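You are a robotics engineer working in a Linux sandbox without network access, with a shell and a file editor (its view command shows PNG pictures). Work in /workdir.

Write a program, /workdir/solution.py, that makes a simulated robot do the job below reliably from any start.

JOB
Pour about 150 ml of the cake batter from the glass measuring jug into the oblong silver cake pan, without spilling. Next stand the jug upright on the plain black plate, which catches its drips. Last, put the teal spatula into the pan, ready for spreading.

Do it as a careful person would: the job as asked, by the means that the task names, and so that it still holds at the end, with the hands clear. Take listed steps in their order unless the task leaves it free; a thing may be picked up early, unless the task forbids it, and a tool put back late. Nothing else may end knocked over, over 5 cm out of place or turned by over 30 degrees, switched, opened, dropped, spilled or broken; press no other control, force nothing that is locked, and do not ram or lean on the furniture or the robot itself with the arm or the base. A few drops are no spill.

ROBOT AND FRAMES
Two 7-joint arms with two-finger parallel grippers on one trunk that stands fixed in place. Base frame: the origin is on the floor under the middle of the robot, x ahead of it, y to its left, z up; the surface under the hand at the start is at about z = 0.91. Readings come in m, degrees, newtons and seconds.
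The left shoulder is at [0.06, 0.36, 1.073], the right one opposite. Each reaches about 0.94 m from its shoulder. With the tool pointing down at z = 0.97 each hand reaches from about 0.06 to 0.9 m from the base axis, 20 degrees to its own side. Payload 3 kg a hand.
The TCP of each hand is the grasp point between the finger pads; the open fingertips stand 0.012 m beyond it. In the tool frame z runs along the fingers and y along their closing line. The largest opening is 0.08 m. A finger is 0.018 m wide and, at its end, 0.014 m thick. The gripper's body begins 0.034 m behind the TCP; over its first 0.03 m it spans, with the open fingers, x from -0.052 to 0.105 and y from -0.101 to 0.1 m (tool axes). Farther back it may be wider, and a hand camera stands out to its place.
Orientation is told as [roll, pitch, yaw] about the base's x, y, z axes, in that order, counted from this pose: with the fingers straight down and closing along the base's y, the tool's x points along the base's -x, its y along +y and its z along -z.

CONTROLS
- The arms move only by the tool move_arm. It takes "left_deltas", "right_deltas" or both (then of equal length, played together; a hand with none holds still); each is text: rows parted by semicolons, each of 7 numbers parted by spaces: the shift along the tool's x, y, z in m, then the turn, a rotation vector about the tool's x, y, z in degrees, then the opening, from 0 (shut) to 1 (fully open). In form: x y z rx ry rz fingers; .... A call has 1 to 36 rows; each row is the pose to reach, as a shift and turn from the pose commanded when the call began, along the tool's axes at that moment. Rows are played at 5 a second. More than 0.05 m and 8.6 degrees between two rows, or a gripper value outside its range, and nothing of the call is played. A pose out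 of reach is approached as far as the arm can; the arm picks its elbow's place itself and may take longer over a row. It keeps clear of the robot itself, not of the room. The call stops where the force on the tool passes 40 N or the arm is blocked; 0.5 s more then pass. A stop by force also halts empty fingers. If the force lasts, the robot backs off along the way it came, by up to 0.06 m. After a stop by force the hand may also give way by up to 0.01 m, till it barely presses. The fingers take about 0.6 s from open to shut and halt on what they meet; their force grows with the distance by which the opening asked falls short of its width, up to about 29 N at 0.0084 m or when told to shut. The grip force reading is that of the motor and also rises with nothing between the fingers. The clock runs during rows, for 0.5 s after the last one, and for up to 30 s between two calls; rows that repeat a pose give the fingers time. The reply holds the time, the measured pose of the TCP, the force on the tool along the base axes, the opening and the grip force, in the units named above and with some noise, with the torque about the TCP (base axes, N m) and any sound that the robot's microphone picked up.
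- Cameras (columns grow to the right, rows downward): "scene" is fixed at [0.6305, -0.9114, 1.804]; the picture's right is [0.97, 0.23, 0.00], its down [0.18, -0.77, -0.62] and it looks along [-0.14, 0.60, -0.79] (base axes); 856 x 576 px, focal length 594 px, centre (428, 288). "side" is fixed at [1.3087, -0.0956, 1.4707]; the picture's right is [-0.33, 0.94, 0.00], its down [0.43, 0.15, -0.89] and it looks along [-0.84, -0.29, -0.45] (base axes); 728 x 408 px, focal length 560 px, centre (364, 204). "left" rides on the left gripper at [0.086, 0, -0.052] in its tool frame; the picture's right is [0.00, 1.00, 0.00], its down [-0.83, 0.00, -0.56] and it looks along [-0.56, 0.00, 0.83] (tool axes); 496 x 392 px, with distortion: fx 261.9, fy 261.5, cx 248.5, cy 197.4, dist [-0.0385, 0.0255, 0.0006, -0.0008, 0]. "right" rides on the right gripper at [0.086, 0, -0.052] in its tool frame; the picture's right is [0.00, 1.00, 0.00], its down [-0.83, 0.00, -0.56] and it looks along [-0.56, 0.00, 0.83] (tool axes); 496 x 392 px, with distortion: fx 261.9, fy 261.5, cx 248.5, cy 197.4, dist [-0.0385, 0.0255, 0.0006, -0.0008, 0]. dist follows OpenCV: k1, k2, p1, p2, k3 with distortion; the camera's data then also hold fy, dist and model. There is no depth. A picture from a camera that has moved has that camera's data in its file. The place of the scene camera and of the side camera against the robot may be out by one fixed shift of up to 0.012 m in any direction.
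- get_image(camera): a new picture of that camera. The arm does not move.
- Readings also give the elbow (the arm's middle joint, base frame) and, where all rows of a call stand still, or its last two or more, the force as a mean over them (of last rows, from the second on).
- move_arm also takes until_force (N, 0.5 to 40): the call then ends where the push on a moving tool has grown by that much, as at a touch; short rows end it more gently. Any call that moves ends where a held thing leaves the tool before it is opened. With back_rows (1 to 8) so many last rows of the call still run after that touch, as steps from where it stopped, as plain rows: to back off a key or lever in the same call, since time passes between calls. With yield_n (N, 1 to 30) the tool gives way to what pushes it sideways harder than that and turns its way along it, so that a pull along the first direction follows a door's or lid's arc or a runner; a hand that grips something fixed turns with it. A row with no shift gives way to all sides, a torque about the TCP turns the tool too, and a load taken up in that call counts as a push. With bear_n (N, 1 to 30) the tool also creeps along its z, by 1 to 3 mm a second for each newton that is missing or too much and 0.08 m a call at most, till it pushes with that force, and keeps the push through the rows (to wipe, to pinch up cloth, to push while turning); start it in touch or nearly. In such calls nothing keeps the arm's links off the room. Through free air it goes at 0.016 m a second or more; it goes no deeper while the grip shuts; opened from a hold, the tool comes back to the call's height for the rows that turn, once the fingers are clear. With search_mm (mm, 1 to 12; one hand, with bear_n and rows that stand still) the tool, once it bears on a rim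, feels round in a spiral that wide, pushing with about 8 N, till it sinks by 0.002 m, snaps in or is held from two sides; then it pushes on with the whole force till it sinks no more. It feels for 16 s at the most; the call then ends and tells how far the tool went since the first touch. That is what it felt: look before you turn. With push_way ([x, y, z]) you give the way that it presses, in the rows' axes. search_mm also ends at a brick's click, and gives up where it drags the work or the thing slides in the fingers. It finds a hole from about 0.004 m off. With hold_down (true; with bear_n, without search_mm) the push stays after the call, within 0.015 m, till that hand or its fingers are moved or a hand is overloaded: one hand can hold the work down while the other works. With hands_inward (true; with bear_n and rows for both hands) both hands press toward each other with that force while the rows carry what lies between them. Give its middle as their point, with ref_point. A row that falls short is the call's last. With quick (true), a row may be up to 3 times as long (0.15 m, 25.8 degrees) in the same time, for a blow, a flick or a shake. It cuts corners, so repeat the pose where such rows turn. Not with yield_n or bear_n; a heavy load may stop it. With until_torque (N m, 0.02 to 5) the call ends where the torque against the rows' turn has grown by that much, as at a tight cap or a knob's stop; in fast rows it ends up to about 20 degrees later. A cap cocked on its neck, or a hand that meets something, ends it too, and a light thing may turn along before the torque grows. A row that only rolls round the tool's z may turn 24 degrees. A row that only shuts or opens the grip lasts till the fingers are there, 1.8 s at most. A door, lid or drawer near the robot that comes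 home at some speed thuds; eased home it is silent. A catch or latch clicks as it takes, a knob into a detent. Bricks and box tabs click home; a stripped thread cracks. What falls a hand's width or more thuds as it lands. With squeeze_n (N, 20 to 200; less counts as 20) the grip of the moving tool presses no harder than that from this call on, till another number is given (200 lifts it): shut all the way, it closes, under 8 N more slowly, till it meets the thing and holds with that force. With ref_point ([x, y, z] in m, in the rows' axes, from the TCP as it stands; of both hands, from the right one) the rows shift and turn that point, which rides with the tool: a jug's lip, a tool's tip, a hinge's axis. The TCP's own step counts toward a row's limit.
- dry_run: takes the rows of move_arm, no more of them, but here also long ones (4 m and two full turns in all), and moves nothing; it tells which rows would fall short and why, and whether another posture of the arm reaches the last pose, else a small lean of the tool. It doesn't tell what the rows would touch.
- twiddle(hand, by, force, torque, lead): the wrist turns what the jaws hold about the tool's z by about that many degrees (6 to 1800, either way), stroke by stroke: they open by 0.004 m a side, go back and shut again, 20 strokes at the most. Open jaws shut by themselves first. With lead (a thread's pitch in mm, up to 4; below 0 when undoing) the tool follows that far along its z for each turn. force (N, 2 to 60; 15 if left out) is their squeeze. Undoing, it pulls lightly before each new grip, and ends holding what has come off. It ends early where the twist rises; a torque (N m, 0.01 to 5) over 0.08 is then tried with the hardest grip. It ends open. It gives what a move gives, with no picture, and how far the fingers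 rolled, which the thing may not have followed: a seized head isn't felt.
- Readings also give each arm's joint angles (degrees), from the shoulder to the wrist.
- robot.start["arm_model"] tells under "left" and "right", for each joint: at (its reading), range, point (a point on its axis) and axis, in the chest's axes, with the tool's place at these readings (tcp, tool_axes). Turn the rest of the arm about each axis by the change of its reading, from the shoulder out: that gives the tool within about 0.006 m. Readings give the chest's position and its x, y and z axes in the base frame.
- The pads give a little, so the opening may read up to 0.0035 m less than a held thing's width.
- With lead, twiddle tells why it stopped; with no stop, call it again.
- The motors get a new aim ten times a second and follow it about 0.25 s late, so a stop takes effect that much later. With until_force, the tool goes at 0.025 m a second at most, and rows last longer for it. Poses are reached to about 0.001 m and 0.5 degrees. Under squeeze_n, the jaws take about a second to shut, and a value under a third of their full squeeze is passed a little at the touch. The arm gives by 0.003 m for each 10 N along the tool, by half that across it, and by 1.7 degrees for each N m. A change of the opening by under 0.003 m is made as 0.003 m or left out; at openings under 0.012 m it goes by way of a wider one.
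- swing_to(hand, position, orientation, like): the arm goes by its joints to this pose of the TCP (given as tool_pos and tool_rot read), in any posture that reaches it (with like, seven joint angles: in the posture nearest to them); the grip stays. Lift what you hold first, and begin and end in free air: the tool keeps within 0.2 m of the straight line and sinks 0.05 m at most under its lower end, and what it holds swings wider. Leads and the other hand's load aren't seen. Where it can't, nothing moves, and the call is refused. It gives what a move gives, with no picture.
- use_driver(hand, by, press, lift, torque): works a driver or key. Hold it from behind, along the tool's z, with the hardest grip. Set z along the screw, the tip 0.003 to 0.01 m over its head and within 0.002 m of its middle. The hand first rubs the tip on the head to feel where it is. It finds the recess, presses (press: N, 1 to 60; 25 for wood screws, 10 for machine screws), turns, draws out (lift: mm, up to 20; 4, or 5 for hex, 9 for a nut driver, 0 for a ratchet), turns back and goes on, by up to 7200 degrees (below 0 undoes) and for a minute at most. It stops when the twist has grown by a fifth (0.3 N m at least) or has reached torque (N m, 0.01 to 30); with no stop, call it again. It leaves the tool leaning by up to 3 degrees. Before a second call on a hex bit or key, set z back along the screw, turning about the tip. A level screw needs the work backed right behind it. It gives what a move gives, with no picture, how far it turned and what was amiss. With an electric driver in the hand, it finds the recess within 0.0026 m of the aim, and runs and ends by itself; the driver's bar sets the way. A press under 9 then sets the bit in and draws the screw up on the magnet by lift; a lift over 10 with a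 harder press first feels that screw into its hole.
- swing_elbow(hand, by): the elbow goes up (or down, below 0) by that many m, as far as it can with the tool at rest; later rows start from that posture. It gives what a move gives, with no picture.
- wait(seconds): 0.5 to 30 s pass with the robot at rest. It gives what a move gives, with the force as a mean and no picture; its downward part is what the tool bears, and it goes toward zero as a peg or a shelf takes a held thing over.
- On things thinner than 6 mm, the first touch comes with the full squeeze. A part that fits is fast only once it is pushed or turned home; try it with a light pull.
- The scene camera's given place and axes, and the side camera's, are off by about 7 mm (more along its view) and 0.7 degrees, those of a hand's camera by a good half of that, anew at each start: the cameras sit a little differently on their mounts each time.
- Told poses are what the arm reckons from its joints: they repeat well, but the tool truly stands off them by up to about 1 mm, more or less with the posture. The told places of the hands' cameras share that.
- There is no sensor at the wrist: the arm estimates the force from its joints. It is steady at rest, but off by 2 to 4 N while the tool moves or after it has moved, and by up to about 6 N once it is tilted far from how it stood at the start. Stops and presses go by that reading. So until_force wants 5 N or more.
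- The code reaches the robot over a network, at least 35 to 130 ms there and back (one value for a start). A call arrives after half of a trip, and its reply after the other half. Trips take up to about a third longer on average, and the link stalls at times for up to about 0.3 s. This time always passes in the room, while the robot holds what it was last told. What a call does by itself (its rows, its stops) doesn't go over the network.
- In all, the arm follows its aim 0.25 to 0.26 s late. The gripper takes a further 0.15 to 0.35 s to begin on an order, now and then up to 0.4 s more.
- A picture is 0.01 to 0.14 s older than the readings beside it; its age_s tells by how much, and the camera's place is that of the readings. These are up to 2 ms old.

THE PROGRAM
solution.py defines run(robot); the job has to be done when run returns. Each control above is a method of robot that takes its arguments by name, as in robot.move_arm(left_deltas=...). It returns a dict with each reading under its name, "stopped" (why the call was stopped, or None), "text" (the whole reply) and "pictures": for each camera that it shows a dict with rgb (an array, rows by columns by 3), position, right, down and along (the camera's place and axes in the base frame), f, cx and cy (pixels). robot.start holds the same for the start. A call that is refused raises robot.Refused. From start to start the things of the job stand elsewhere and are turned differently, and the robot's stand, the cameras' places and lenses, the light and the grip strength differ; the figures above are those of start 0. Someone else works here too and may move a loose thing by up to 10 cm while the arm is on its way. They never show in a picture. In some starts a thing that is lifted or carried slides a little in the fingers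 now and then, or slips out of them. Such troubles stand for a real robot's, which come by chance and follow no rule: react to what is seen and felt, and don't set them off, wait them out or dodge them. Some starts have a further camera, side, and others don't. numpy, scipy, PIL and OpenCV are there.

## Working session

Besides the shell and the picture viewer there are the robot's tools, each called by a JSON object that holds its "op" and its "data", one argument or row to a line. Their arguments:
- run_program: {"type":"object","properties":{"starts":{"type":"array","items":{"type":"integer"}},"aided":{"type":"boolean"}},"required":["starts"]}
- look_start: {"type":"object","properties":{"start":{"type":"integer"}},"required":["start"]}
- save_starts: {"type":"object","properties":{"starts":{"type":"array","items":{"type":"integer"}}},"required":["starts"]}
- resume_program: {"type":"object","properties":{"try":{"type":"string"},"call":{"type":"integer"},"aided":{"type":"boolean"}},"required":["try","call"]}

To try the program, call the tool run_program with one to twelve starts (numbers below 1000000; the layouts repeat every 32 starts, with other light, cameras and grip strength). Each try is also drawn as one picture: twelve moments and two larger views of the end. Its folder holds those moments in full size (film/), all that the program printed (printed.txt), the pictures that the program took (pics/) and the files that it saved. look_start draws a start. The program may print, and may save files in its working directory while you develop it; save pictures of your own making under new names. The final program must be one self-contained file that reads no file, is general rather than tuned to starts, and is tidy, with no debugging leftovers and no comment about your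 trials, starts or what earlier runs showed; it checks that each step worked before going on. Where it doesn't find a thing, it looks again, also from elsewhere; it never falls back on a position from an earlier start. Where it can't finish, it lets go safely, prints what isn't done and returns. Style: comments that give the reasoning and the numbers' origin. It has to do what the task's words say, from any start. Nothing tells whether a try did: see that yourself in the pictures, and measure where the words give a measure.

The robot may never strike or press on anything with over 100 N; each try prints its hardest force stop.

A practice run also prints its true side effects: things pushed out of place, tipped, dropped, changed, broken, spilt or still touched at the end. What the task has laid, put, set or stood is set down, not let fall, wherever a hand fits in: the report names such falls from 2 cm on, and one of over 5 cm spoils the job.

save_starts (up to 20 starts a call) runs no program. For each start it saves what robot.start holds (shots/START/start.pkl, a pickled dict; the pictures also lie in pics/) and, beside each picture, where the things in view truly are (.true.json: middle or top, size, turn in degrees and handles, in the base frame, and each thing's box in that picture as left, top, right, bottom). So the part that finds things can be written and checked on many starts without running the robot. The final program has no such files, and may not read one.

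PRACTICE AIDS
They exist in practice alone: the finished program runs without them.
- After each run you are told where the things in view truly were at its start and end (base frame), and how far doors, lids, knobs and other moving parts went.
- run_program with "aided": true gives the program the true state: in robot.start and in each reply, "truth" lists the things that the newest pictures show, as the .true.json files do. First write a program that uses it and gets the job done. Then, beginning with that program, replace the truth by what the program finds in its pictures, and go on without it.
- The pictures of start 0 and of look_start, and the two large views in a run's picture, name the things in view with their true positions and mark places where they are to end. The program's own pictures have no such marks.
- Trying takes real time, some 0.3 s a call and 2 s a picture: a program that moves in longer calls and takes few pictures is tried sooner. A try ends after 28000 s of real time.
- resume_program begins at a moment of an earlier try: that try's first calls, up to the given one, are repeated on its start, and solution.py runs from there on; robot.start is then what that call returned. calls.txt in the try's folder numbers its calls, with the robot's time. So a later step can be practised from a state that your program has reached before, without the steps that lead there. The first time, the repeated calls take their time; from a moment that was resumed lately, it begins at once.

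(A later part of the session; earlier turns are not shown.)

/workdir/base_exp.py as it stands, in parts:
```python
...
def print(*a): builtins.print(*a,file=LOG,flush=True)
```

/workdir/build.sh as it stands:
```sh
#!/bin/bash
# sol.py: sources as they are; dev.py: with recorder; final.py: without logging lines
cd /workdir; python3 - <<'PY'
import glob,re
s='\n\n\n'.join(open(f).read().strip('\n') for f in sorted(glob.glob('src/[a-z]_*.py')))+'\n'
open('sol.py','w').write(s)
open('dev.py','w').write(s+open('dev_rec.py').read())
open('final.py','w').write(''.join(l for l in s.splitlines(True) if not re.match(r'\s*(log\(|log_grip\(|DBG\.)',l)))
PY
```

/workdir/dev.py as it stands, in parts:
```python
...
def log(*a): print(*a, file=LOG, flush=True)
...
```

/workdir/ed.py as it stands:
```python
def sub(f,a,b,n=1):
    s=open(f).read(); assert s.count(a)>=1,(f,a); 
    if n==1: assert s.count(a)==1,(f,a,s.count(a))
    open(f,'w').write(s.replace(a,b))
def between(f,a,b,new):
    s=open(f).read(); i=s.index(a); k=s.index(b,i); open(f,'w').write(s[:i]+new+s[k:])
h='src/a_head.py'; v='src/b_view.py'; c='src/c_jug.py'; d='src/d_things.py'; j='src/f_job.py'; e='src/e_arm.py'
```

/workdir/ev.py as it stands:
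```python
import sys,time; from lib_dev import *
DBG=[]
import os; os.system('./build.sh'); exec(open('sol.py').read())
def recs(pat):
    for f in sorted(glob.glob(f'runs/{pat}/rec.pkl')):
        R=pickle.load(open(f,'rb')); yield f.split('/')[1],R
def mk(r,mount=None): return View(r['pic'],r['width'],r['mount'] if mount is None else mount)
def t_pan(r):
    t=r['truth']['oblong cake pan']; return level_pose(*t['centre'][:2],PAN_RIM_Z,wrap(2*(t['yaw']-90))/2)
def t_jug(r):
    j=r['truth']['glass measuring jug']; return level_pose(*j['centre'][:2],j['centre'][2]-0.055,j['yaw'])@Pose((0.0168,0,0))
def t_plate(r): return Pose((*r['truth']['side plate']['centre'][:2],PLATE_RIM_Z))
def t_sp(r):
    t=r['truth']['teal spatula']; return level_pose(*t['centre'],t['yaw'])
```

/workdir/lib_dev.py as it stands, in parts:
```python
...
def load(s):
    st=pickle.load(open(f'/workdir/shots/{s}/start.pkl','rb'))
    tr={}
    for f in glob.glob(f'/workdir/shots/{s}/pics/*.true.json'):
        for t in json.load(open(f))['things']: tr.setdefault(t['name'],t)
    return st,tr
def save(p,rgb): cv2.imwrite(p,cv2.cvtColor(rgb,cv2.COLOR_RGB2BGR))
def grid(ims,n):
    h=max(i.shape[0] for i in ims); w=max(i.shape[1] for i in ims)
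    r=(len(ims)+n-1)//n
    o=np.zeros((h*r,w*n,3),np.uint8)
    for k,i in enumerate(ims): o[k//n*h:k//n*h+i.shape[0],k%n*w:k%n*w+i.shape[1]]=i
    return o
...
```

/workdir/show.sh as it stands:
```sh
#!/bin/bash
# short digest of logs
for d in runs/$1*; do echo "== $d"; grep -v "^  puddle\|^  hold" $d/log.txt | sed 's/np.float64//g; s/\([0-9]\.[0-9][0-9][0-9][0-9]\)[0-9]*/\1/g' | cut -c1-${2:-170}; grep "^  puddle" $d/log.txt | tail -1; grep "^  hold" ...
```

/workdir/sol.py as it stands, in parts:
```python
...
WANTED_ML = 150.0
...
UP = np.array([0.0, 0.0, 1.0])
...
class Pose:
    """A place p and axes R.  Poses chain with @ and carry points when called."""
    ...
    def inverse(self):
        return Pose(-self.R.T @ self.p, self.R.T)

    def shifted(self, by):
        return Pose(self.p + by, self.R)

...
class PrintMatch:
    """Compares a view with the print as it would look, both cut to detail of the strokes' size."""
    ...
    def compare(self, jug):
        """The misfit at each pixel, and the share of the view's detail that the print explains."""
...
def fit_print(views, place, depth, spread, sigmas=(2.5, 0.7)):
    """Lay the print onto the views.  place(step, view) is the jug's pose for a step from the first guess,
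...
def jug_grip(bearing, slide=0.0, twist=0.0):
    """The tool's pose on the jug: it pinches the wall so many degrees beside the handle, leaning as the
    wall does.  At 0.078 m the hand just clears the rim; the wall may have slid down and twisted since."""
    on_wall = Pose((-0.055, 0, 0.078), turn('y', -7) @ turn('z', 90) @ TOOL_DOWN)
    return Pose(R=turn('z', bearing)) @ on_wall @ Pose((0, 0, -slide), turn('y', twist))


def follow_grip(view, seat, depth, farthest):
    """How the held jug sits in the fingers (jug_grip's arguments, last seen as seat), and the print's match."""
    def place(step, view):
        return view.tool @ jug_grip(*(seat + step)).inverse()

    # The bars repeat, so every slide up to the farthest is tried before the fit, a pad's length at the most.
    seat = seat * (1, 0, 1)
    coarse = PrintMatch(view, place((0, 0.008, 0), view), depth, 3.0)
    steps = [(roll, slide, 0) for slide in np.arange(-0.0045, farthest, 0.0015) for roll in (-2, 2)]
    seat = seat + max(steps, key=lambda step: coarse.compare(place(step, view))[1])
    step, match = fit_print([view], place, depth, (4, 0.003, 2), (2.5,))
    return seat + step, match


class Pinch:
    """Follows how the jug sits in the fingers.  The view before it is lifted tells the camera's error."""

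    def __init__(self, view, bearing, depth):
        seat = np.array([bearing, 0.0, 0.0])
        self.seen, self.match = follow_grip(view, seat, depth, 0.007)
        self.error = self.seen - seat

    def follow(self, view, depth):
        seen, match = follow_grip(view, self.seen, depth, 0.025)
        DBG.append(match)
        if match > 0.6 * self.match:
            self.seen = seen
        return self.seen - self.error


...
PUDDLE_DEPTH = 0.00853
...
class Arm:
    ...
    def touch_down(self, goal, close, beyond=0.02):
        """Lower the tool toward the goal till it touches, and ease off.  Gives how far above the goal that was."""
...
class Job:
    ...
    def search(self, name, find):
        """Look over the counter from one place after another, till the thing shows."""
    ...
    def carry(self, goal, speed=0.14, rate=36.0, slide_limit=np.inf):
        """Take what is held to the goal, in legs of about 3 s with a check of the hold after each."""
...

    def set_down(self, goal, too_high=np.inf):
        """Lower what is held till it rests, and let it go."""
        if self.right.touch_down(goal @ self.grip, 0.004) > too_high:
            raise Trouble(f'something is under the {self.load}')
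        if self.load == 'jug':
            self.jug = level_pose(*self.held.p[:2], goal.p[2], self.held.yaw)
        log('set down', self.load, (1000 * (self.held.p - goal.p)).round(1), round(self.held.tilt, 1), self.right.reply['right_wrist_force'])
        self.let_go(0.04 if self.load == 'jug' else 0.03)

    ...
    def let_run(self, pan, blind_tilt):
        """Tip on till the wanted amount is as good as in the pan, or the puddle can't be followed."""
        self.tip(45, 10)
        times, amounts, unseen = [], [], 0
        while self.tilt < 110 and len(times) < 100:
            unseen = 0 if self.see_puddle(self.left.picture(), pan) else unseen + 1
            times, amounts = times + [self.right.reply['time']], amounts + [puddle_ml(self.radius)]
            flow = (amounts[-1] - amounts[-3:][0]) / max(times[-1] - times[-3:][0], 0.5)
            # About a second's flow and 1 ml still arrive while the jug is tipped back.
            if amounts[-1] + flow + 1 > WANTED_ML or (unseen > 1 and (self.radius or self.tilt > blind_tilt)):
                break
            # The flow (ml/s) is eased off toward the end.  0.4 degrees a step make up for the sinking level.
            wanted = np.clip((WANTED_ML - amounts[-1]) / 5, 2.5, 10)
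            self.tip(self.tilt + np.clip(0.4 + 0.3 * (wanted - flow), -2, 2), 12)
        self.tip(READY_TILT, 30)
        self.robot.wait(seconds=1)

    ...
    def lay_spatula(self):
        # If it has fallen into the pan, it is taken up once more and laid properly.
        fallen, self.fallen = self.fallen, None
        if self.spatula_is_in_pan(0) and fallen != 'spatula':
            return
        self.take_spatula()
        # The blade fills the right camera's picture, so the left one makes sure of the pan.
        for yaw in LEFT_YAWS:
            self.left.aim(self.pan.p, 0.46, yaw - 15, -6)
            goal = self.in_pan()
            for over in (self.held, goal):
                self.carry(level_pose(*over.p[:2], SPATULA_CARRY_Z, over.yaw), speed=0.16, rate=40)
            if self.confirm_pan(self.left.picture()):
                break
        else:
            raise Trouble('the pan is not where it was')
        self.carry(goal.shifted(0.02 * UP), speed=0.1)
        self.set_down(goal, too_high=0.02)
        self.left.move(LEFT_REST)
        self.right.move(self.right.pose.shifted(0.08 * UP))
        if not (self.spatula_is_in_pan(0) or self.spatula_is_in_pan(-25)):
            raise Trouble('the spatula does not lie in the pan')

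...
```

{"op": "run_program", "data": {
  "starts": [34,49,36,39,40,41,43,44],
  "aided": true
}}

```text
start 34: the program ran to its end; ended at 174 s after 179 calls; force stops 0; side effects: none; picture: runs/025_start34/film.png
truly, at the start (base frame, m): glass measuring jug middle [0.719, -0.412, 0.965], turned 105.0 degrees; oblong cake pan middle [0.715, -0.082, 0.953], turned 93.0 degrees; side plate middle [0.953, -0.427, 0.92], turned -107.0 degrees; teal spatula middle [0.465, -0.331, 0.915], turned -90.0 degrees; beater eject button middle [0.474, -0.595, 1.064], slid to -0.0 (shut 0.0, open 0.004); hand mixer speed slider middle [0.505, -0.592, 1.065], slid to 0.0 (shut 0.0, open 0.012); hand mixer middle [0.47, -0.604, 0.985], turned 95.0 degrees; measuring spoon middle [0.566, -0.678, 0.929], turned -65.0 degrees; ornate teaspoon middle [0.555, -0.741, 0.931], turned -25.0 degrees; steel beater middle [0.555, -0.728, 0.942], turned 11.0 degrees; large measuring cup middle [0.674, -0.703, 0.942], turned 61.0 degrees; small measuring cup middle [0.388, -0.746, 0.931], turned 68.0 degrees; leaf-patterned plate middle [0.636, -0.722, 0.922], turned 100.0 degrees; hand mixer cord middle [0.523, -0.783, 0.929]
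truly, at the end (base frame, m): glass measuring jug middle [0.926, -0.436, 0.971], turned 30.0 degrees; oblong cake pan middle [0.715, -0.082, 0.953], turned 93.0 degrees; side plate middle [0.953, -0.427, 0.92], turned -107.0 degrees; teal spatula middle [0.714, -0.072, 0.933], turned -154.0 degrees
truly, parts that move: beater eject button slides from 0 (shut) to 4 (open) mm: -0 at the start, -0 to -0 on the way, -0 at the end; hand mixer speed slider slides from 0 (shut) to 12 (open) mm: 0 at the start, 0 to 0 on the way, 0 at the end; stand mixer whisk turns from 0 (shut) to 360 (open) degrees: 0 at the start, 0 to 0 on the way, 0 at the end; top peninsula drawer slides from 0 (shut) to 475 (open) mm: 0 at the start, 0 to 0 on the way, 0 at the end; oven temperature dial turns from 0 (shut) to 260 (open) degrees: 0 at the start, 0 to 0 on the way, 0 at the end
Poured 149 ml.
All done.

start 49: the program ran to its end; ended at 177 s after 160 calls; force stops 0; side effects: none; picture: runs/025_start49/film.png
truly, at the start (base frame, m): glass measuring jug middle [0.567, -0.409, 0.965], turned 71.0 degrees; oblong cake pan middle [0.665, -0.132, 0.953], turned 93.0 degrees; side plate middle [0.883, -0.422, 0.92], turned 174.0 degrees; teal spatula middle [0.424, -0.365, 0.915], turned 91.0 degrees; hand mixer speed slider middle [0.455, -0.642, 1.065], slid to 0.0 (shut 0.0, open 0.012); beater eject button middle [0.424, -0.645, 1.064], slid to -0.0 (shut 0.0, open 0.004); hand mixer middle [0.42, -0.654, 0.985], turned 95.0 degrees
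truly, at the end (base frame, m): glass measuring jug middle [0.868, -0.43, 0.971], turned 29.0 degrees; oblong cake pan middle [0.665, -0.132, 0.953], turned 93.0 degrees; side plate middle [0.883, -0.422, 0.92], turned 174.0 degrees; teal spatula middle [0.671, -0.14, 0.933], turned 160.0 degrees; far left burner knob middle [0.535, 0.369, 0.926], turned to 0.0 degrees (shut 0.0, open 200.0)
truly, parts that move: hand mixer speed slider slides from 0 (shut) to 12 (open) mm: 0 at the start, 0 to 0 on the way, 0 at the end; beater eject button slides from 0 (shut) to 4 (open) mm: -0 at the start, -0 to -0 on the way, -0 at the end; far left burner knob turns from 0 (shut) to 200 (open) degrees: 0 at the start, 0 to 0 on the way, 0 at the end; stand mixer whisk turns from 0 (shut) to 360 (open) degrees: 0 at the start, 0 to 0 on the way, 0 at the end; top peninsula drawer slides from 0 (shut) to 475 (open) mm: 0 at the start, 0 to 0 on the way, 0 at the end; second peninsula drawer slides from 0 (shut) to 475 (open) mm: 0 at the start, 0 to 0 on the way, 0 at the end
Poured 154 ml.
All done.

start 36: the program ran to its end; ended at 169 s after 160 calls; force stops 0; side effects: none; picture: runs/025_start36/film.png
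truly, at the start (base frame, m): glass measuring jug middle [0.586, -0.487, 0.965], turned 177.0 degrees; oblong cake pan middle [0.615, -0.082, 0.953], turned 93.0 degrees; side plate middle [0.833, -0.475, 0.92], turned 85.0 degrees; teal spatula middle [0.367, -0.344, 0.915], turned 89.0 degrees; hand mixer speed slider middle [0.405, -0.592, 1.065], slid to 0.0 (shut 0.0, open 0.012); beater eject button middle [0.374, -0.595, 1.064], slid to -0.0 (shut 0.0, open 0.004); hand mixer middle [0.37, -0.604, 0.985], turned 95.0 degrees; stand mixer whisk middle [0.69, -0.797, 1.314], turned to 0.0 degrees (shut 0.0, open 360.0); measuring spoon middle [0.466, -0.678, 0.929], turned -65.0 degrees; clear bowl cover middle [0.69, -0.791, 1.142], turned 90.0 degrees; large measuring cup middle [0.574, -0.703, 0.942], turned 61.0 degrees; ornate teaspoon middle [0.455, -0.741, 0.931], turned -25.0 degrees
truly, at the end (base frame, m): glass measuring jug middle [0.82, -0.461, 0.971], turned -42.0 degrees; oblong cake pan middle [0.615, -0.082, 0.953], turned 93.0 degrees; side plate middle [0.833, -0.475, 0.92], turned 85.0 degrees; teal spatula middle [0.618, -0.09, 0.933], turned 161.0 degrees; far left burner knob middle [0.485, 0.419, 0.926], turned to 0.0 degrees (shut 0.0, open 200.0)
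truly, parts that move: hand mixer speed slider slides from 0 (shut) to 12 (open) mm: 0 at the start, 0 to 0 on the way, 0 at the end; beater eject button slides from 0 (shut) to 4 (open) mm: -0 at the start, -0 to -0 on the way, -0 at the end; stand mixer whisk turns from 0 (shut) to 360 (open) degrees: 0 at the start, 0 to 0 on the way, 0 at the end; far left burner knob turns from 0 (shut) to 200 (open) degrees: 0 at the start, 0 to 0 on the way, 0 at the end; top peninsula drawer slides from 0 (shut) to 475 (open) mm: 0 at the start, 0 to 0 on the way, 0 at the end; oven temperature dial turns from 0 (shut) to 260 (open) degrees: 0 at the start, 0 to 0 on the way, 0 at the end; far right burner knob turns from 0 (shut) to 200 (open) degrees: 0 at the start, 0 to 0 on the way, 0 at the end; second peninsula drawer slides from 0 (shut) to 475 (open) mm: 0 at the start, 0 to 0 on the way, 0 at the end
Poured 151 ml.
All done.

start 39: the program ran to its end; ended at 158 s after 160 calls; force stops 0; side effects: none; picture: runs/025_start39/film.png
truly, at the start (base frame, m): glass measuring jug middle [0.57, -0.464, 0.965], turned -89.0 degrees; oblong cake pan middle [0.665, -0.132, 0.953], turned 93.0 degrees; side plate middle [0.782, -0.524, 0.92], turned 77.0 degrees; teal spatula middle [0.418, -0.412, 0.915], turned 88.0 degrees; beater eject button middle [0.424, -0.645, 1.064], slid to -0.0 (shut 0.0, open 0.004); hand mixer speed slider middle [0.455, -0.642, 1.065], slid to 0.0 (shut 0.0, open 0.012); hand mixer middle [0.42, -0.654, 0.985], turned 95.0 degrees; measuring spoon middle [0.516, -0.728, 0.929], turned -65.0 degrees
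truly, at the end (base frame, m): glass measuring jug middle [0.768, -0.53, 0.971], turned 21.0 degrees; oblong cake pan middle [0.665, -0.132, 0.953], turned 93.0 degrees; side plate middle [0.782, -0.524, 0.92], turned 77.0 degrees; teal spatula middle [0.667, -0.147, 0.933], turned 154.0 degrees
truly, parts that move: beater eject button slides from 0 (shut) to 4 (open) mm: -0 at the start, -0 to -0 on the way, -0 at the end; hand mixer speed slider slides from 0 (shut) to 12 (open) mm: 0 at the start, 0 to 0 on the way, 0 at the end; far left burner knob turns from 0 (shut) to 200 (open) degrees: 0 at the start, 0 to 0 on the way, 0 at the end; oven temperature dial turns from 0 (shut) to 260 (open) degrees: 0 at the start, 0 to 0 on the way, 0 at the end; top peninsula drawer slides from 0 (shut) to 475 (open) mm: 0 at the start, 0 to 0 on the way, 0 at the end; stand mixer whisk turns from 0 (shut) to 360 (open) degrees: 0 at the start, 0 to 0 on the way, 0 at the end; second peninsula drawer slides from 0 (shut) to 475 (open) mm: 0 at the start, 0 to 0 on the way, 0 at the end
Poured 154 ml.
All done.

start 40: the program ran to its end; ended at 179 s after 170 calls; force stops 0; side effects: none; picture: runs/025_start40/film.png
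truly, at the start (base frame, m): glass measuring jug middle [0.66, -0.518, 0.965], turned 90.0 degrees; oblong cake pan middle [0.715, -0.182, 0.953], turned 93.0 degrees; side plate middle [0.883, -0.477, 0.92], turned -156.0 degrees; teal spatula middle [0.467, -0.445, 0.915], turned 89.0 degrees; hand mixer speed slider middle [0.505, -0.693, 1.065], slid to 0.0 (shut 0.0, open 0.012); beater eject button middle [0.474, -0.695, 1.064], slid to -0.0 (shut 0.0, open 0.004); hand mixer middle [0.47, -0.704, 0.985], turned 94.0 degrees
truly, at the end (base frame, m): glass measuring jug middle [0.868, -0.484, 0.971], turned 26.0 degrees; oblong cake pan middle [0.715, -0.182, 0.953], turned 93.0 degrees; side plate middle [0.883, -0.477, 0.92], turned -156.0 degrees; teal spatula middle [0.719, -0.19, 0.933], turned 160.0 degrees
truly, parts that move: hand mixer speed slider slides from 0 (shut) to 12 (open) mm: 0 at the start, 0 to 0 on the way, 0 at the end; beater eject button slides from 0 (shut) to 4 (open) mm: -0 at the start, -0 to -0 on the way, -0 at the end; far left burner knob turns from 0 (shut) to 200 (open) degrees: 0 at the start, 0 to 0 on the way, 0 at the end; top peninsula drawer slides from 0 (shut) to 475 (open) mm: 0 at the start, 0 to 0 on the way, 0 at the end; stand mixer whisk turns from 0 (shut) to 360 (open) degrees: 0 at the start, 0 to 0 on the way, 0 at the end; oven temperature dial turns from 0 (shut) to 260 (open) degrees: 0 at the start, 0 to 0 on the way, 0 at the end; second peninsula drawer slides from 0 (shut) to 475 (open) mm: 0 at the start, 0 to 0 on the way, 0 at the end
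Poured 151 ml.
All done.

start 41: the program ran to its end; ended at 166 s after 160 calls; force stops 0; side effects: none; picture: runs/025_start41/film.png
truly, at the start (base frame, m): glass measuring jug middle [0.596, -0.458, 0.965], turned 53.0 degrees; oblong cake pan middle [0.665, -0.182, 0.953], turned 93.0 degrees; side plate middle [0.877, -0.537, 0.92], turned 69.0 degrees; teal spatula middle [0.417, -0.444, 0.915], turned 89.0 degrees; hand mixer speed slider middle [0.455, -0.692, 1.065], slid to 0.0 (shut 0.0, open 0.012); beater eject button middle [0.424, -0.695, 1.064], slid to -0.0 (shut 0.0, open 0.004); hand mixer middle [0.42, -0.704, 0.985], turned 95.0 degrees; milk pan middle [0.74, 0.115, 0.973], turned -135.0 degrees; oven temperature dial middle [0.355, 0.008, 0.81], turned to 0.0 degrees (shut 0.0, open 260.0)
truly, at the end (base frame, m): glass measuring jug middle [0.859, -0.543, 0.971], turned 22.0 degrees; oblong cake pan middle [0.665, -0.182, 0.953], turned 93.0 degrees; side plate middle [0.877, -0.537, 0.92], turned 69.0 degrees; teal spatula middle [0.664, -0.181, 0.933], turned 170.0 degrees; far left burner knob middle [0.535, 0.319, 0.926], turned to 0.0 degrees (shut 0.0, open 200.0)
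truly, parts that move: hand mixer speed slider slides from 0 (shut) to 12 (open) mm: 0 at the start, 0 to 0 on the way, 0 at the end; beater eject button slides from 0 (shut) to 4 (open) mm: -0 at the start, -0 to -0 on the way, -0 at the end; oven temperature dial turns from 0 (shut) to 260 (open) degrees: 0 at the start, 0 to 0 on the way, 0 at the end; far left burner knob turns from 0 (shut) to 200 (open) degrees: 0 at the start, 0 to 0 on the way, 0 at the end; top peninsula drawer slides from 0 (shut) to 475 (open) mm: 0 at the start, 0 to 0 on the way, 0 at the end; second peninsula drawer slides from 0 (shut) to 475 (open) mm: 0 at the start, 0 to 0 on the way, 0 at the end; stand mixer whisk turns from 0 (shut) to 360 (open) degrees: 0 at the start, 0 to 0 on the way, 0 at the end
Poured 152 ml.
All done.

start 43: the program ran to its end; ended at 316 s after 281 calls; force stops 0; side effects: none; picture: runs/025_start43/film.png
truly, at the start (base frame, m): glass measuring jug middle [0.509, -0.446, 0.965], turned 68.0 degrees; oblong cake pan middle [0.615, -0.132, 0.953], turned 93.0 degrees; side plate middle [0.771, -0.442, 0.92], turned 57.0 degrees; teal spatula middle [0.361, -0.385, 0.915], turned 84.0 degrees; hand mixer speed slider middle [0.405, -0.643, 1.065], slid to 0.0 (shut 0.0, open 0.012); beater eject button middle [0.374, -0.645, 1.064], slid to -0.0 (shut 0.0, open 0.004); hand mixer middle [0.37, -0.654, 0.985], turned 94.0 degrees
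truly, at the end (base frame, m): glass measuring jug middle [0.756, -0.451, 0.971], turned 28.0 degrees; oblong cake pan middle [0.616, -0.131, 0.953], turned 93.0 degrees; side plate middle [0.771, -0.442, 0.92], turned 57.0 degrees; teal spatula middle [0.62, -0.14, 0.933], turned 160.0 degrees; far left burner knob middle [0.485, 0.369, 0.926], turned to 0.0 degrees (shut 0.0, open 200.0); far right burner knob middle [0.583, 0.369, 0.926], turned to 0.0 degrees (shut 0.0, open 200.0)
truly, parts that move: hand mixer speed slider slides from 0 (shut) to 12 (open) mm: 0 at the start, 0 to 0 on the way, 0 at the end; beater eject button slides from 0 (shut) to 4 (open) mm: -0 at the start, -0 to -0 on the way, -0 at the end; far left burner knob turns from 0 (shut) to 200 (open) degrees: 0 at the start, 0 to 0 on the way, 0 at the end; far right burner knob turns from 0 (shut) to 200 (open) degrees: 0 at the start, 0 to 0 on the way, 0 at the end; stand mixer whisk turns from 0 (shut) to 360 (open) degrees: 0 at the start, 0 to 0 on the way, 0 at the end; top peninsula drawer slides from 0 (shut) to 475 (open) mm: 0 at the start, 0 to 0 on the way, 0 at the end; second peninsula drawer slides from 0 (shut) to 475 (open) mm: 0 at the start, 0 to 0 on the way, 0 at the end
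Trouble: the jug has slid too far in the fingers.
Trouble: the jug has slid too far in the fingers.
Poured 157 ml.
All done.

start 44: the program ran to its end; ended at 161 s after 156 calls; force stops 0; side effects: none; picture: runs/025_start44/film.png
truly, at the start (base frame, m): glass measuring jug middle [0.581, -0.466, 0.965], turned -43.0 degrees; oblong cake pan middle [0.665, -0.182, 0.953], turned 93.0 degrees; side plate middle [0.861, -0.484, 0.92], turned 14.0 degrees; teal spatula middle [0.417, -0.444, 0.915], turned 89.0 degrees; beater eject button middle [0.424, -0.695, 1.064], slid to -0.0 (shut 0.0, open 0.004); hand mixer speed slider middle [0.455, -0.692, 1.065], slid to 0.0 (shut 0.0, open 0.012); hand mixer middle [0.42, -0.704, 0.985], turned 95.0 degrees
truly, at the end (base frame, m): glass measuring jug middle [0.846, -0.49, 0.971], turned 25.0 degrees; oblong cake pan middle [0.665, -0.182, 0.953], turned 93.0 degrees; side plate middle [0.861, -0.484, 0.92], turned 14.0 degrees; teal spatula middle [0.671, -0.191, 0.933], turned 161.0 degrees; far left burner knob middle [0.535, 0.319, 0.926], turned to 0.0 degrees (shut 0.0, open 200.0)
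truly, parts that move: beater eject button slides from 0 (shut) to 4 (open) mm: -0 at the start, -0 to -0 on the way, -0 at the end; hand mixer speed slider slides from 0 (shut) to 12 (open) mm: 0 at the start, 0 to 0 on the way, 0 at the end; far left burner knob turns from 0 (shut) to 200 (open) degrees: 0 at the start, 0 to 0 on the way, 0 at the end; top peninsula drawer slides from 0 (shut) to 475 (open) mm: 0 at the start, 0 to 0 on the way, 0 at the end; second peninsula drawer slides from 0 (shut) to 475 (open) mm: 0 at the start, 0 to 0 on the way, 0 at the end; oven temperature dial turns from 0 (shut) to 260 (open) degrees: 0 at the start, 0 to 0 on the way, 0 at the end; stand mixer whisk turns from 0 (shut) to 360 (open) degrees: 0 at the start, 0 to 0 on the way, 0 at the end
Poured 151 ml.
All done.
```

```bash
cd /workdir; cp final.py final_025.py; ./show.sh 025_start43 150;  grep "^  hold" runs/025_start43/log.txt | cut -c1-130; for s in 34 39 41 49; do echo == $s; grep -A9 "^spatula" runs/025_start$s/log.txt | sed 's/np.float64//g' | cut -c1-200 | tail -n +2 | grep -v "^pan"; done; grep -h "STOP\|short" runs/025*/log.txt | cut -c1-200
```

```text
== runs/025_start43
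pan [-3.2 -2.6 yaw 0.8] plate [1.1 -3.3 yaw 0.0]
jug [0.7 1.1 yaw -0.2] match 0.59 V 263 misfit 0.16 [ 2.1  0.9 -0.8 -0.6  3.8 10.9]
pre-grasp -34.0 124 [1.4 0.7 yaw -0.3] match 0.56
closed on jug 0.0036 [ 0.47   -0.4594  0.9884]
pinch [ 1.1012e+00 -5.0000e-04 -9.0530e-01] match 0.67
TROUBLE 51.1 the jug has slid too far in the fingers
  touch -0.3 [-0.3, -1.1, -5.4]
set down jug [-0.2  0.7  0.7] 0.2 [-0.9, -1.3, -6.9]
pan [-0.3 1.0 yaw 0.5] plate [-0.2 -1.0 yaw 0.0]
jug [0.6 1.1 yaw -0.4] match 0.55 V 269 misfit 0.17 [ 1.6  1.2 -2.8 -0.4  5.2  9. ]
pre-grasp -34.0 124 [2.3 -0.2 yaw -0.6] match 0.57
closed on jug 0.0036 [ 0.469  -0.4609  0.9875]
pinch [ 1.4371 -0.0035 -1.7679] match 0.75
TROUBLE 129.8 the jug has slid too far in the fingers
  touch 16.9 [-1.4, 0.3, -4.1]
set down jug [ 1.   0.1 17.6] 0.7 [-1.4, -0.8, -3.6]
pan [-0.7 1.6 yaw 0.2] plate [1.9 -2.8 yaw 0.0]
jug [-0.0 0.6 yaw -0.2] match 0.60 V 301 misfit 0.17 [ 2.6  0.9 -1.8 -0.7  2.2 12.9]
pre-grasp -34.0 123 [1.0 -0.8 yaw -0.4] match 0.58
closed on jug 0.0036 [ 0.4685 -0.4572  0.9878]
pinch [ 1.7218e+00 -1.6000e-03 -1.5363e+00] match 0.80
left [ 0.4019 -0.0213  1.1762] [2.0 1.7 yaw -0.3] ((0.91), (0.8)) true-in-hand [-3. -1.  1.] tilt 36 w 0.0036
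  plate [2.5 -0.3 yaw 0.0] ['0.78 0.50 0.90']
short 0 0
  plate [6.0 -7.8 yaw 0.0] ['0.57 0.46 0.60']
  touch -0.4 [-1.7, -0.1, -3.1]
set down jug [0.1 1.  0.5] 0.4 [-1.2, -0.6, -4.5]
standing jug [-0.4 0.2 yaw -0.8] match 0.66
  plate [0.2 -0.6 yaw 0.0] ['0.53 1.00 0.67']
pan [0.0 1.0 yaw -0.2] right camera V 156.2
in pan? [-1.8 -1.4 yaw 0.0 z 0 tilt 0/1]
spatula [2.8 5.4 yaw 0.0 z 15 tilt 0/1] ['[-0.8 0.7 yaw 0.0 z 0 tilt 0/1]', '[-1.8 0.6 yaw 0.0 z 15 tilt 0/1]'] [0.2 0.6 yaw 0.0 z 2 tilt 0/1] [0.54 0
  pre-grasp [0.025 0.    0.007] 0 [0.2 -0.4 yaw 0.0 z 0 tilt 0/1] [0.57 0.97]
  touch 0.5 [-1.1, 0.1, 0.3]
closed on spatula 0.013 [ 0.3642 -0.3594  0.9232]
left [0.4828 0.027  1.289 ] [1.6 3.0 yaw -0.3] ((0.67), (0.79)) true-in-hand [-1.  0. -3.] tilt 3 w 0.0130
  touch 1.7 [0.0, -0.4, 0.4]
set down spatula [ 0.3 -0.8  3. ] 0.2 [-0.8, -0.5, 0.5]
pan [-0.0 1.2 yaw -0.3] right camera V 194.6
in pan? [-0.7 0.4 yaw 0.0 z -3 tilt 0/1]
  puddle t 240.1 tilt 35.0 V 157.0 share 1.00 [-58.   1.] true-in-hand [-2. -1.  0.] tilt 36 w 0.0036
0.76/0.8 0.68/1.0 0.74/0.9 0.44/17.9 0.64/1.0 0.72/1.0 0.67/1.1 0.73/1.0 0.81/0.9 0.76/1.0 0.49/12.0 0.42/12.0 0.41/12.0 0.45/16.9 0.76/0.9 0.81/1.0 0.81/0.9 0.76/1.0 0.58/1.2 0.61/1.2 0.65/1.2 0.64/1.1 
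  hold t 39.6 match 0.76 slide 0.8 bearing -34.1 twist -0.0 true-in-hand [-2. -0. -0.] tilt 2 w 0.0036
  hold t 42.7 match 0.68 slide 1.0 bearing -34.1 twist 0.0 true-in-hand [-2. -0. -0.] tilt 0 w 0.0036
  hold t 47.3 match 0.74 slide 0.9 bearing -34.1 twist 0.1 true-in-hand [-3. -0.  0.] tilt 1 w 0.0036
  hold t 51.1 match 0.44 slide 17.9 bearing -35.7 twist 1.9 true-in-hand [-4.  1. 17.] tilt 1 w 0.0036
  hold t 54.7 match 0.64 slide 1.0 bearing -33.9 twist 0.7 true-in-hand [-3. -1.  1.] tilt 2 w 0.0036
  hold t 59.0 match 0.72 slide 1.0 bearing -33.9 twist 0.2 true-in-hand [-3.  0.  1.] tilt 2 w 0.0036
  hold t 62.8 match 0.67 slide 1.1 bearing -34.1 twist 0.2 true-in-hand [-2.  0.  0.] tilt 1 w 0.0036
  hold t 65.9 match 0.73 slide 1.0 bearing -34.1 twist 0.2 true-in-hand [-2.  0.  0.] tilt 1 w 0.0036
  hold t 122.5 match 0.81 slide 0.9 bearing -34.0 twist 0.2 true-in-hand [-2.  1.  1.] tilt 2 w 0.0036
  hold t 125.5 match 0.76 slide 1.0 bearing -34.1 twist 0.3 true-in-hand [-2.  0.  1.] tilt 0 w 0.0036
  hold t 129.8 match 0.49 slide 12.0 bearing -34.4 twist 2.4 true-in-hand [  0.  -1. -17.] tilt 5 w 0.0043
  hold t 132.6 match 0.42 slide 12.0 bearing -34.4 twist 2.4 true-in-hand [ -0.  -1. -22.] tilt 1 w 0.0036
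  hold t 137.5 match 0.41 slide 12.0 bearing -34.4 twist 2.4 true-in-hand [  0.  -0. -21.] tilt 2 w 0.0036
  hold t 140.5 match 0.45 slide 16.9 bearing -32.5 twist 1.6 true-in-hand [ -0.  -1. -16.] tilt 1 w 0.0036
  hold t 189.2 match 0.76 slide 0.9 bearing -34.2 twist -0.2 true-in-hand [-2. -0.  1.] tilt 2 w 0.0036
  hold t 192.1 match 0.81 slide 1.0 bearing -34.3 twist -0.2 true-in-hand [-2.  0.  0.] tilt 1 w 0.0036
  hold t 196.5 match 0.81 slide 0.9 bearing -34.1 twist 0.1 true-in-hand [-3. -1.  0.] tilt 1 w 0.0036
  hold t 200.8 match 0.76 slide 1.0 bearing -34.3 twist 0.1 true-in-hand [-3. -1.  0.] tilt 0 w 0.0036
  hold t 246.5 match 0.58 slide 1.2 bearing -34.3 twist 0.2 true-in-hand [-3. -0.  1.] tilt 1 w 0.0036
  hold t 250.7 match 0.61 slide 1.2 bearing -34.0 twist 0.2 true-in-hand [-2. -0.  1.] tilt 1 w 0.0036
  hold t 253.6 match 0.65 slide 1.2 bearing -34.3 twist 0.1 true-in-hand [-3.  0.  1.] tilt 0 w 0.0036
  hold t 256.1 match 0.64 slide 1.1 bearing -34.1 twist 0.3 true-in-hand [-3. -0.  1.] tilt 1 w 0.0036
== 34
  pre-grasp [0.025 0.    0.007] 0 [-0.5 -0.9 yaw -0.0 z 0 tilt 0/1] [0.56 0.99]
  touch 0.3 [-0.7, 0.4, 1.6]
closed on spatula 0.014 [ 0.4647 -0.3571  0.9235]
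left [0.5802 0.0767 1.2889] [2.2 -3.9 yaw 0.0] ((0.7), (0.79)) true-in-hand [ 1. -0. -4.] tilt 4 w 0.0140
  touch 2.7 [-1.0, 0.0, 2.5]
set down spatula [ 0.  -0.5  3.2] 0.3 [-0.7, 0.9, 0.0]
in pan? [-4.3 0.5 yaw 0.0 z 12 tilt 0/4]
== 39
  pre-grasp [0.025 0.    0.007] 0 [-0.4 -2.0 yaw 0.0 z 0 tilt 0/1] [0.61 0.95]
  touch 0.5 [0.9, -0.3, 2.2]
closed on spatula 0.0135 [ 0.4195 -0.3869  0.9235]
left [0.5312 0.025  1.2883] [5.1 1.0 yaw -0.4] ((0.67), (0.76)) true-in-hand [-1. -1. -1.] tilt 1 w 0.0132
  touch 1.8 [0.5, 1.7, 0.3]
set down spatula [0.  0.3 2.5] 0.2 [0.6, 1.8, -1.1]
in pan? [-0.0 -0.9 yaw 0.0 z -3 tilt 0/1]
== 41
  pre-grasp [0.025 0.    0.007] 0 [0.4 -0.9 yaw -1.0 z 0 tilt 0/1] [0.59 0.94]
  touch 0.3 [-0.3, 0.9, 1.4]
closed on spatula 0.0128 [ 0.418  -0.4186  0.9232]
left [ 0.5325 -0.0223  1.2905] [-0.2 -2.9 yaw -0.3] ((0.67), (0.78)) true-in-hand [-1. -0. -1.] tilt 1 w 0.0128
  touch 1.6 [0.2, -0.3, 0.8]
set down spatula [0.2 0.7 2.1] 0.1 [0.2, 0.0, 0.2]
in pan? [0.3 -0.2 yaw 0.0 z -3 tilt 0/1]
== 49
  pre-grasp [0.025 0.    0.007] 0 [0.4 -0.2 yaw -1.0 z 0 tilt 0/1] [0.61 0.96]
  touch 0.2 [0.7, 0.6, 0.3]
closed on spatula 0.013 [ 0.4237 -0.3393  0.9232]
left [0.5321 0.0261 1.2893] [-3.4 7.1 yaw 0.2] ((0.68), (0.79)) true-in-hand [-1. -1. -1.] tilt 1 w 0.0130
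  touch 1.3 [2.7, 0.7, 0.2]
set down spatula [ 0.1 -0.   2.1] 0.2 [1.6, 0.5, -1.0]
in pan? [-0.1 -0.6 yaw 0.0 z -3 tilt 0/1]
short 0.014 3
short 0 0
short 0 0
short 0 0
short 0 0
short 0 0
short 0 0
short 0 0
```

```bash
cd /workdir; python3 - <<'E'
from ev import *
R=pickle.load(open('runs/025_start43/rec.pkl','rb'))
G=[i for i,r in enumerate(R) if 'grip' in r]
print(G)
save('pics/v.png',grid([R[G[k]]['pic']['rgb'] for k in (2,3,9,10,11,13)],3))
for k in (2,3,9,10,11,13):
    r=R[G[k]]; v=mk(r); depth=r['depth']; seat=np.array([-34.,0,0])
    place=lambda step,view: view.tool@jug_grip(*(seat+step)).inverse()
    coarse=PrintMatch(v,place((0,0.008,0),v),depth,3.0)
    ss=np.arange(-0.0045,0.042,0.0015)
    prof=[max(coarse.compare(place((roll,s,0),v))[1] for roll in (-2,2)) for s in ss]
    print(k,' '.join('%2.0f'%(100*max(p,0)) for p in prof))
    prof=[max(PrintMatch(v,place((roll,s,0),v),depth,3.0).compare(place((roll,s,0),v))[1] for roll in (-2,2)) for s in ss]
    print(k,' '.join('%2.0f'%(100*max(p,0)) for p in prof))
    out=[]
    for s0 in (0,0.012,0.017,0.029,0.034):
        st,m=fit_print([v],lambda step,view: place(step+(0,s0,0),view),depth,(4,0.003,2),(2.5,))
        out.append('%.1f/%.2f'%(1000*(st[1]+s0),m))
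    print('   ',*out)
E
```

```text
[9, 10, 11, 12, 13, 14, 15, 16, 28, 29, 30, 31, 32, 33, 43, 44, 45, 46, 81, 82, 83, 85]
2  0  1 27 61 43 10  0  0  0  0  0  0  0  8 36 45 21  1  0  0  0  0  0  0  0  4 10 11  6  1  0
2  0  3 33 68 46  8  0  0  0  0  0  0  0  9 38 47 21  1  0  0  0  0  0  0  0  3 10 10  5  1  0
    0.4/0.73 12.0/0.00 17.4/0.52 29.0/-0.00 34.9/0.17
3  0  1 23 49 34  8  0  0  0  0  0  0  0 11 38 44 20  0  0  0  0  0  0  0  0  4 11 12  6  0  0
3  0  4 31 60 39  6  0  0  0  0  0  0  1 13 38 42 18  1  0  0  0  0  0  0  0  3  9  9  4  0  0
    0.3/0.68 12.0/-0.00 17.3/0.45 29.0/0.00 34.8/0.18
9 23 52 32  5  0  0  0  0  0  0  0  5 31 41 17  1  0  0  0  0  0  0  0  4 12 13  7  2  0  0  0
9 33 68 42  6  0  0  0  0  0  0  0  6 34 44 18  1  0  0  0  0  1  1  1  4 11 11  6  1  0  0  0
    -2.6/0.67 14.2/0.54 14.2/0.52 28.9/0.01 31.7/0.17
10  0  0  0  0  0  0  2 12 30 35 16  1  0  0  0  0  0  1 10 33 59 55 23  2  0  0  0  0  0  0  0
10  0  0  0  0  0  0  2 12 30 34 16  1  0  0  0  0  0  2  9 29 48 41 15  0  0  0  0  0  0  0  0
    0.0/-0.01 8.4/0.48 17.0/-0.00 25.4/0.70 34.0/-0.00
11  0  2  2  0  0  0  0  0  0  0  2 14 34 39 19  2  0  0  0  0  0  0 10 32 54 54 31  8  0  0  0
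11  0  2  1  0  0  0  0  0  0  0  1 14 33 38 19  2  0  0  0  0  0  0  7 24 42 43 24  6  0  0  0
    -1.7/0.02 14.4/0.43 14.4/0.43 31.7/0.65 31.7/0.64
13  1  3  0  0  0  0  0  0  0  1 10 33 44 28  5  0  0  0  0  0  0  4 24 52 63 41 13  1  0  0  0
13  1  2  0  0  0  0  0  0  0  0 10 31 43 26  5  0  0  0  0  0  0  3 19 40 46 32 11  0  0  0  0
    -0.0/-0.01 13.4/0.46 13.4/0.46 30.7/0.68 30.7/0.67
```

View /workdir/pics/v.png

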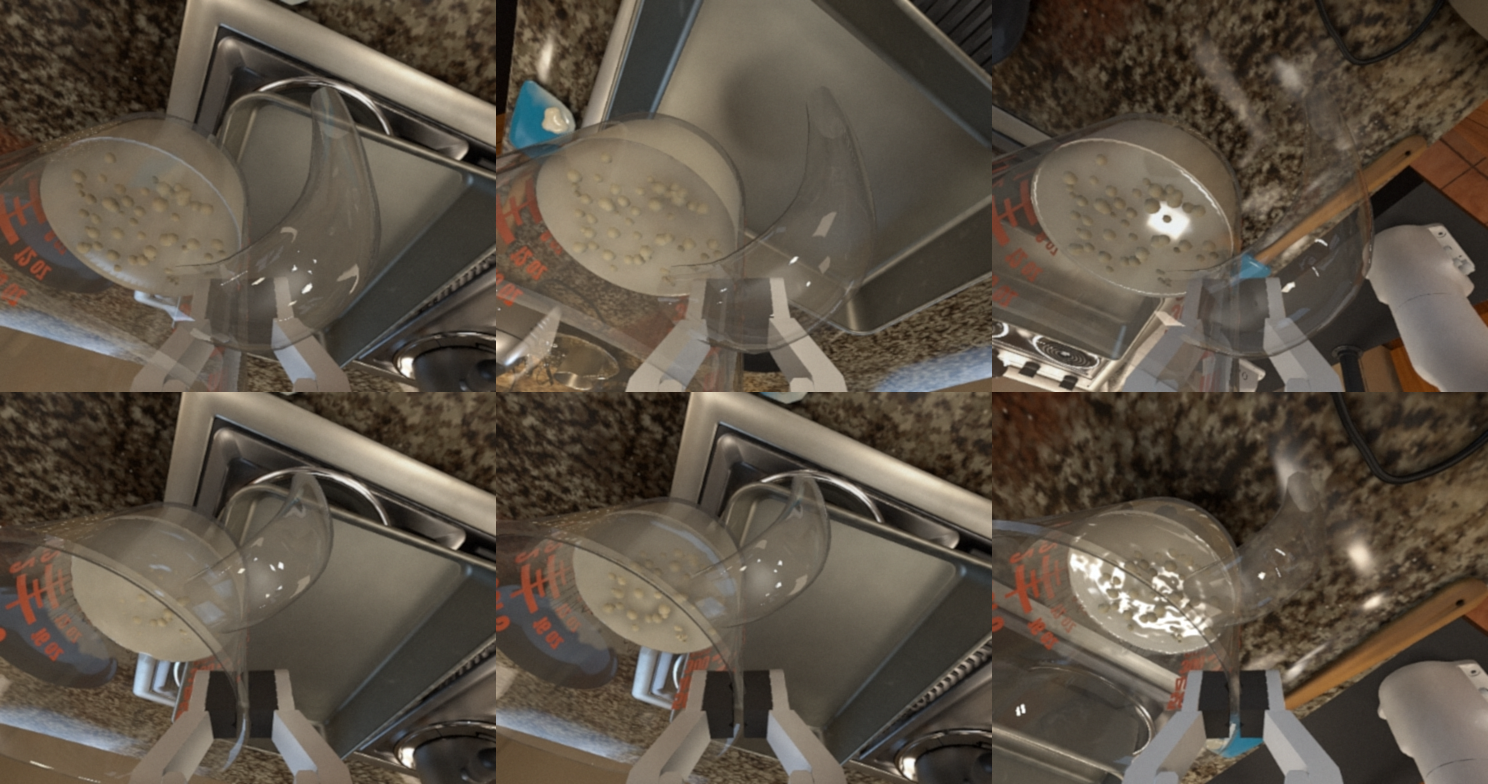

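```bash
cd /workdir; python3 - <<'E'
import glob,re,numpy as np
for f in sorted(glob.glob('runs/02[2-5]*/log.txt')):
    P=[[float(x) for x in re.search(r'in-hand \[([^\]]*)\]',l).group(1).split()] for l in open(f) if l.startswith('  puddle') and 'in-hand' in l]
    V=[float(re.search(r' V ([\d.]+)',l).group(1)) for l in open(f) if l.startswith('  puddle')]
    if P: print(f[5:16], np.ptp(P,axis=0), len(P), V[-5:])
from ev import *
ims=[]
for n in ('025_start41','025_start39','025_start34'):
    R=pickle.load(open(f'runs/{n}/rec.pkl','rb')); ims.append(R[-1]['pic']['rgb'])
save('pics/v.png',grid(ims,3))
E
```

```text
022_start18 [1. 1. 1.] 30 [136.4, 140.4, 144.4, 147.8, 152.8]
022_start5/ [1. 2. 1.] 30 [134.7, 138.3, 142.3, 145.7, 150.0]
023_start46 [2. 1. 2.] 29 [132.6, 137.1, 141.1, 144.8, 150.0]
023_start47 [2. 1. 1.] 28 [133.0, 138.8, 143.7, 147.8, 152.9]
023_start48 [1. 2. 2.] 30 [135.0, 138.9, 142.6, 146.0, 149.1]
023_start49 [1. 1. 1.] 28 [136.6, 140.4, 144.2, 147.0, 150.5]
023_start51 [1. 1. 1.] 31 [140.5, 142.7, 144.9, 147.3, 151.4]
025_start34 [1. 2. 2.] 30 [134.5, 137.8, 141.4, 145.2, 149.4]
025_start36 [2. 1. 1.] 31 [142.6, 144.6, 146.8, 148.1, 151.4]
025_start39 [2. 2. 1.] 32 [136.9, 141.0, 144.7, 148.0, 153.7]
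025_start40 [2. 2. 2.] 29 [132.0, 137.1, 141.5, 145.2, 151.2]
025_start41 [2. 2. 1.] 30 [136.2, 140.2, 144.2, 147.4, 151.7]
025_start43 [2. 2. 2.] 34 [133.1, 137.8, 142.1, 146.1, 157.0]
025_start44 [1. 1. 2.] 29 [136.8, 139.3, 141.7, 146.0, 150.9]
025_start49 [1. 1. 2.] 27 [135.5, 139.8, 144.4, 148.8, 153.7]
```

View /workdir/pics/v.png

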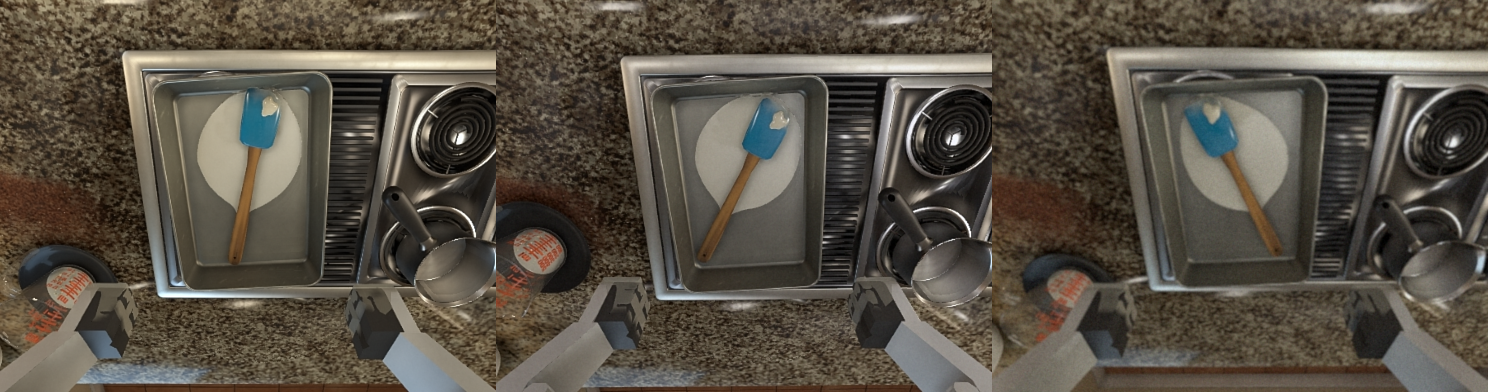

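```bash
cd /workdir; python3 - <<'E'
from ed import *
between(c,"def follow_grip","class Pinch",'''def follow_grip(view, seat, depth, farthest):
    """How the held jug sits in the fingers (jug_grip's arguments), and the print's match.  It was last
    seen at seat, and may have slid down as far as the farthest."""
    def fit(guess):
        step, match = fit_print([view], lambda step, _: place(guess + step), depth, (4, 0.003, 2), (2.5,))
        return guess + step, match

    def place(seat):
        return view.tool @ jug_grip(*seat).inverse()

    # The scale matches itself 17 mm farther on almost as well, so the two best slides are both fitted.
    coarse = PrintMatch(view, place((seat[0], 0.008, seat[2])), depth, 3.0)
    guesses = [np.array([seat[0] + roll, slide, seat[2]])
               for slide in np.arange(-0.0045, farthest, 0.0015) for roll in (-2, 2)]
    guesses.sort(key=lambda guess: -coarse.compare(place(guess))[1])
    others = [guess for guess in guesses if abs(guess[1] - guesses[0][1]) > 0.01]
    return max(map(fit, guesses[:1] + others[:1]), key=lambda pair: pair[1])


''')
sub(c,"follow_grip(view, self.seen, depth, 0.025)","follow_grip(view, self.seen, depth, 0.042)")
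sub(j,"""            # About a second's flow and 1 ml still arrive while the jug is tipped back.
            if amounts[-1] + flow + 1 > WANTED_ML""","""            # About a second's flow and 2.5 ml still arrive while the jug is tipped back.
            if amounts[-1] + flow + 2.5 > WANTED_ML""")
sub(j,'''    def set_down(self, goal, too_high=np.inf):
        """Lower what is held till it rests, and let it go."""
        if self.right.touch_down(goal @ self.grip, 0.004) > too_high:''','''    def set_down(self, goal, too_high=np.inf, beyond=0.02):
        """Lower what is held till it rests, or till it is that far beyond the goal, and let it go."""
        if self.right.touch_down(goal @ self.grip, 0.004, beyond) > too_high:''')
sub(j,"""        self.carry(goal.shifted(0.02 * UP), speed=0.1)
        self.set_down(goal, too_high=0.02)""","""        self.carry(goal.shifted(0.025 * UP), speed=0.1)
        # It is let go on the batter's surface, so that the fingertips stay clean.
        self.set_down(goal.shifted(PUDDLE_DEPTH * UP), too_high=0.012, beyond=0)""")
E
./build.sh; cat > q13.py <<'E'
from ev import *
for name,R in recs('02[2-5]*'):
    out=[]; pinch=None; t0=time.time(); n=0
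    for i,r in enumerate(R):
        if r['side']=='right' and r['tag'].endswith('take_jug') and 0.002<r['width']<0.012 and i+1<len(R) and 'grip' in R[i+1]:
            b=34*np.sign(R[i+1]['grip'][0]); pinch=Pinch(mk(r),b,R[i+1]['depth']); out.append('\n     B%.1f/%.2f'%(1000*pinch.error[1],pinch.match))
        elif 'grip' in r:
            s=pinch.follow(mk(r),r['depth']); n+=1
            held=Pose(*r['tool'])@jug_grip(b).inverse(); t=r['truth']['glass measuring jug']
            true=-1000*(held.inverse()(t['centre'])[2]-0.055)
            out.append('%.0f(%.0f)%.2f'%(1000*s[1],true,DBG[-1]))
    if n and name[-2:] in ('43','49','t5','34','36'): print(name,'%.1fs'%((time.time()-t0)/n),*out)
E
python3 q13.py
```

```text
022_start5 1.2s 
     B-0.2/0.49 1(-0)0.53 1(-1)0.51 0(-0)0.53 0(0)0.49 1(-0)0.45 1(-0)0.49
023_start49 1.2s 
     B-1.2/0.69 1(1)0.72 1(1)0.69 1(0)0.74 1(0)0.64 1(1)0.74 1(0)0.78 1(0)0.80 1(1)0.81 1(2)0.80 1(1)0.81 1(1)0.79 1(2)0.77 0(1)0.78 
     B1.7/0.79 1(-1)0.81 1(0)0.80 1(-0)0.80 1(2)0.80
025_start34 1.1s 
     B-3.9/0.62 1(0)0.69 2(0)0.58 2(-0)0.65 2(1)0.55 2(1)0.66 2(0)0.74 2(1)0.74 2(1)0.73
025_start36 1.1s 
     B0.1/0.65 0(1)0.67 0(0)0.68 0(1)0.62 0(1)0.59 0(2)0.60 0(2)0.62
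025_start43 1.1s 
     B-0.5/0.67 1(1)0.76 1(1)0.68 1(0)0.74 1(1)0.68 1(-0)0.62 1(0)0.70 1(1)0.67 1(1)0.73 
     B-3.5/0.75 1(-1)0.81 1(-0)0.76 29(29)0.71 35(34)0.65 36(34)0.65 34(33)0.68 
     B-1.6/0.80 1(-0)0.76 1(1)0.81 1(1)0.81 1(1)0.76 1(0)0.58 1(-0)0.61 1(1)0.65 1(0)0.64
025_start49 1.1s 
     B1.8/0.70 1(1)0.63 1(1)0.66 1(1)0.71 1(0)0.67 1(1)0.73 1(1)0.79 1(1)0.79 1(1)0.79
```

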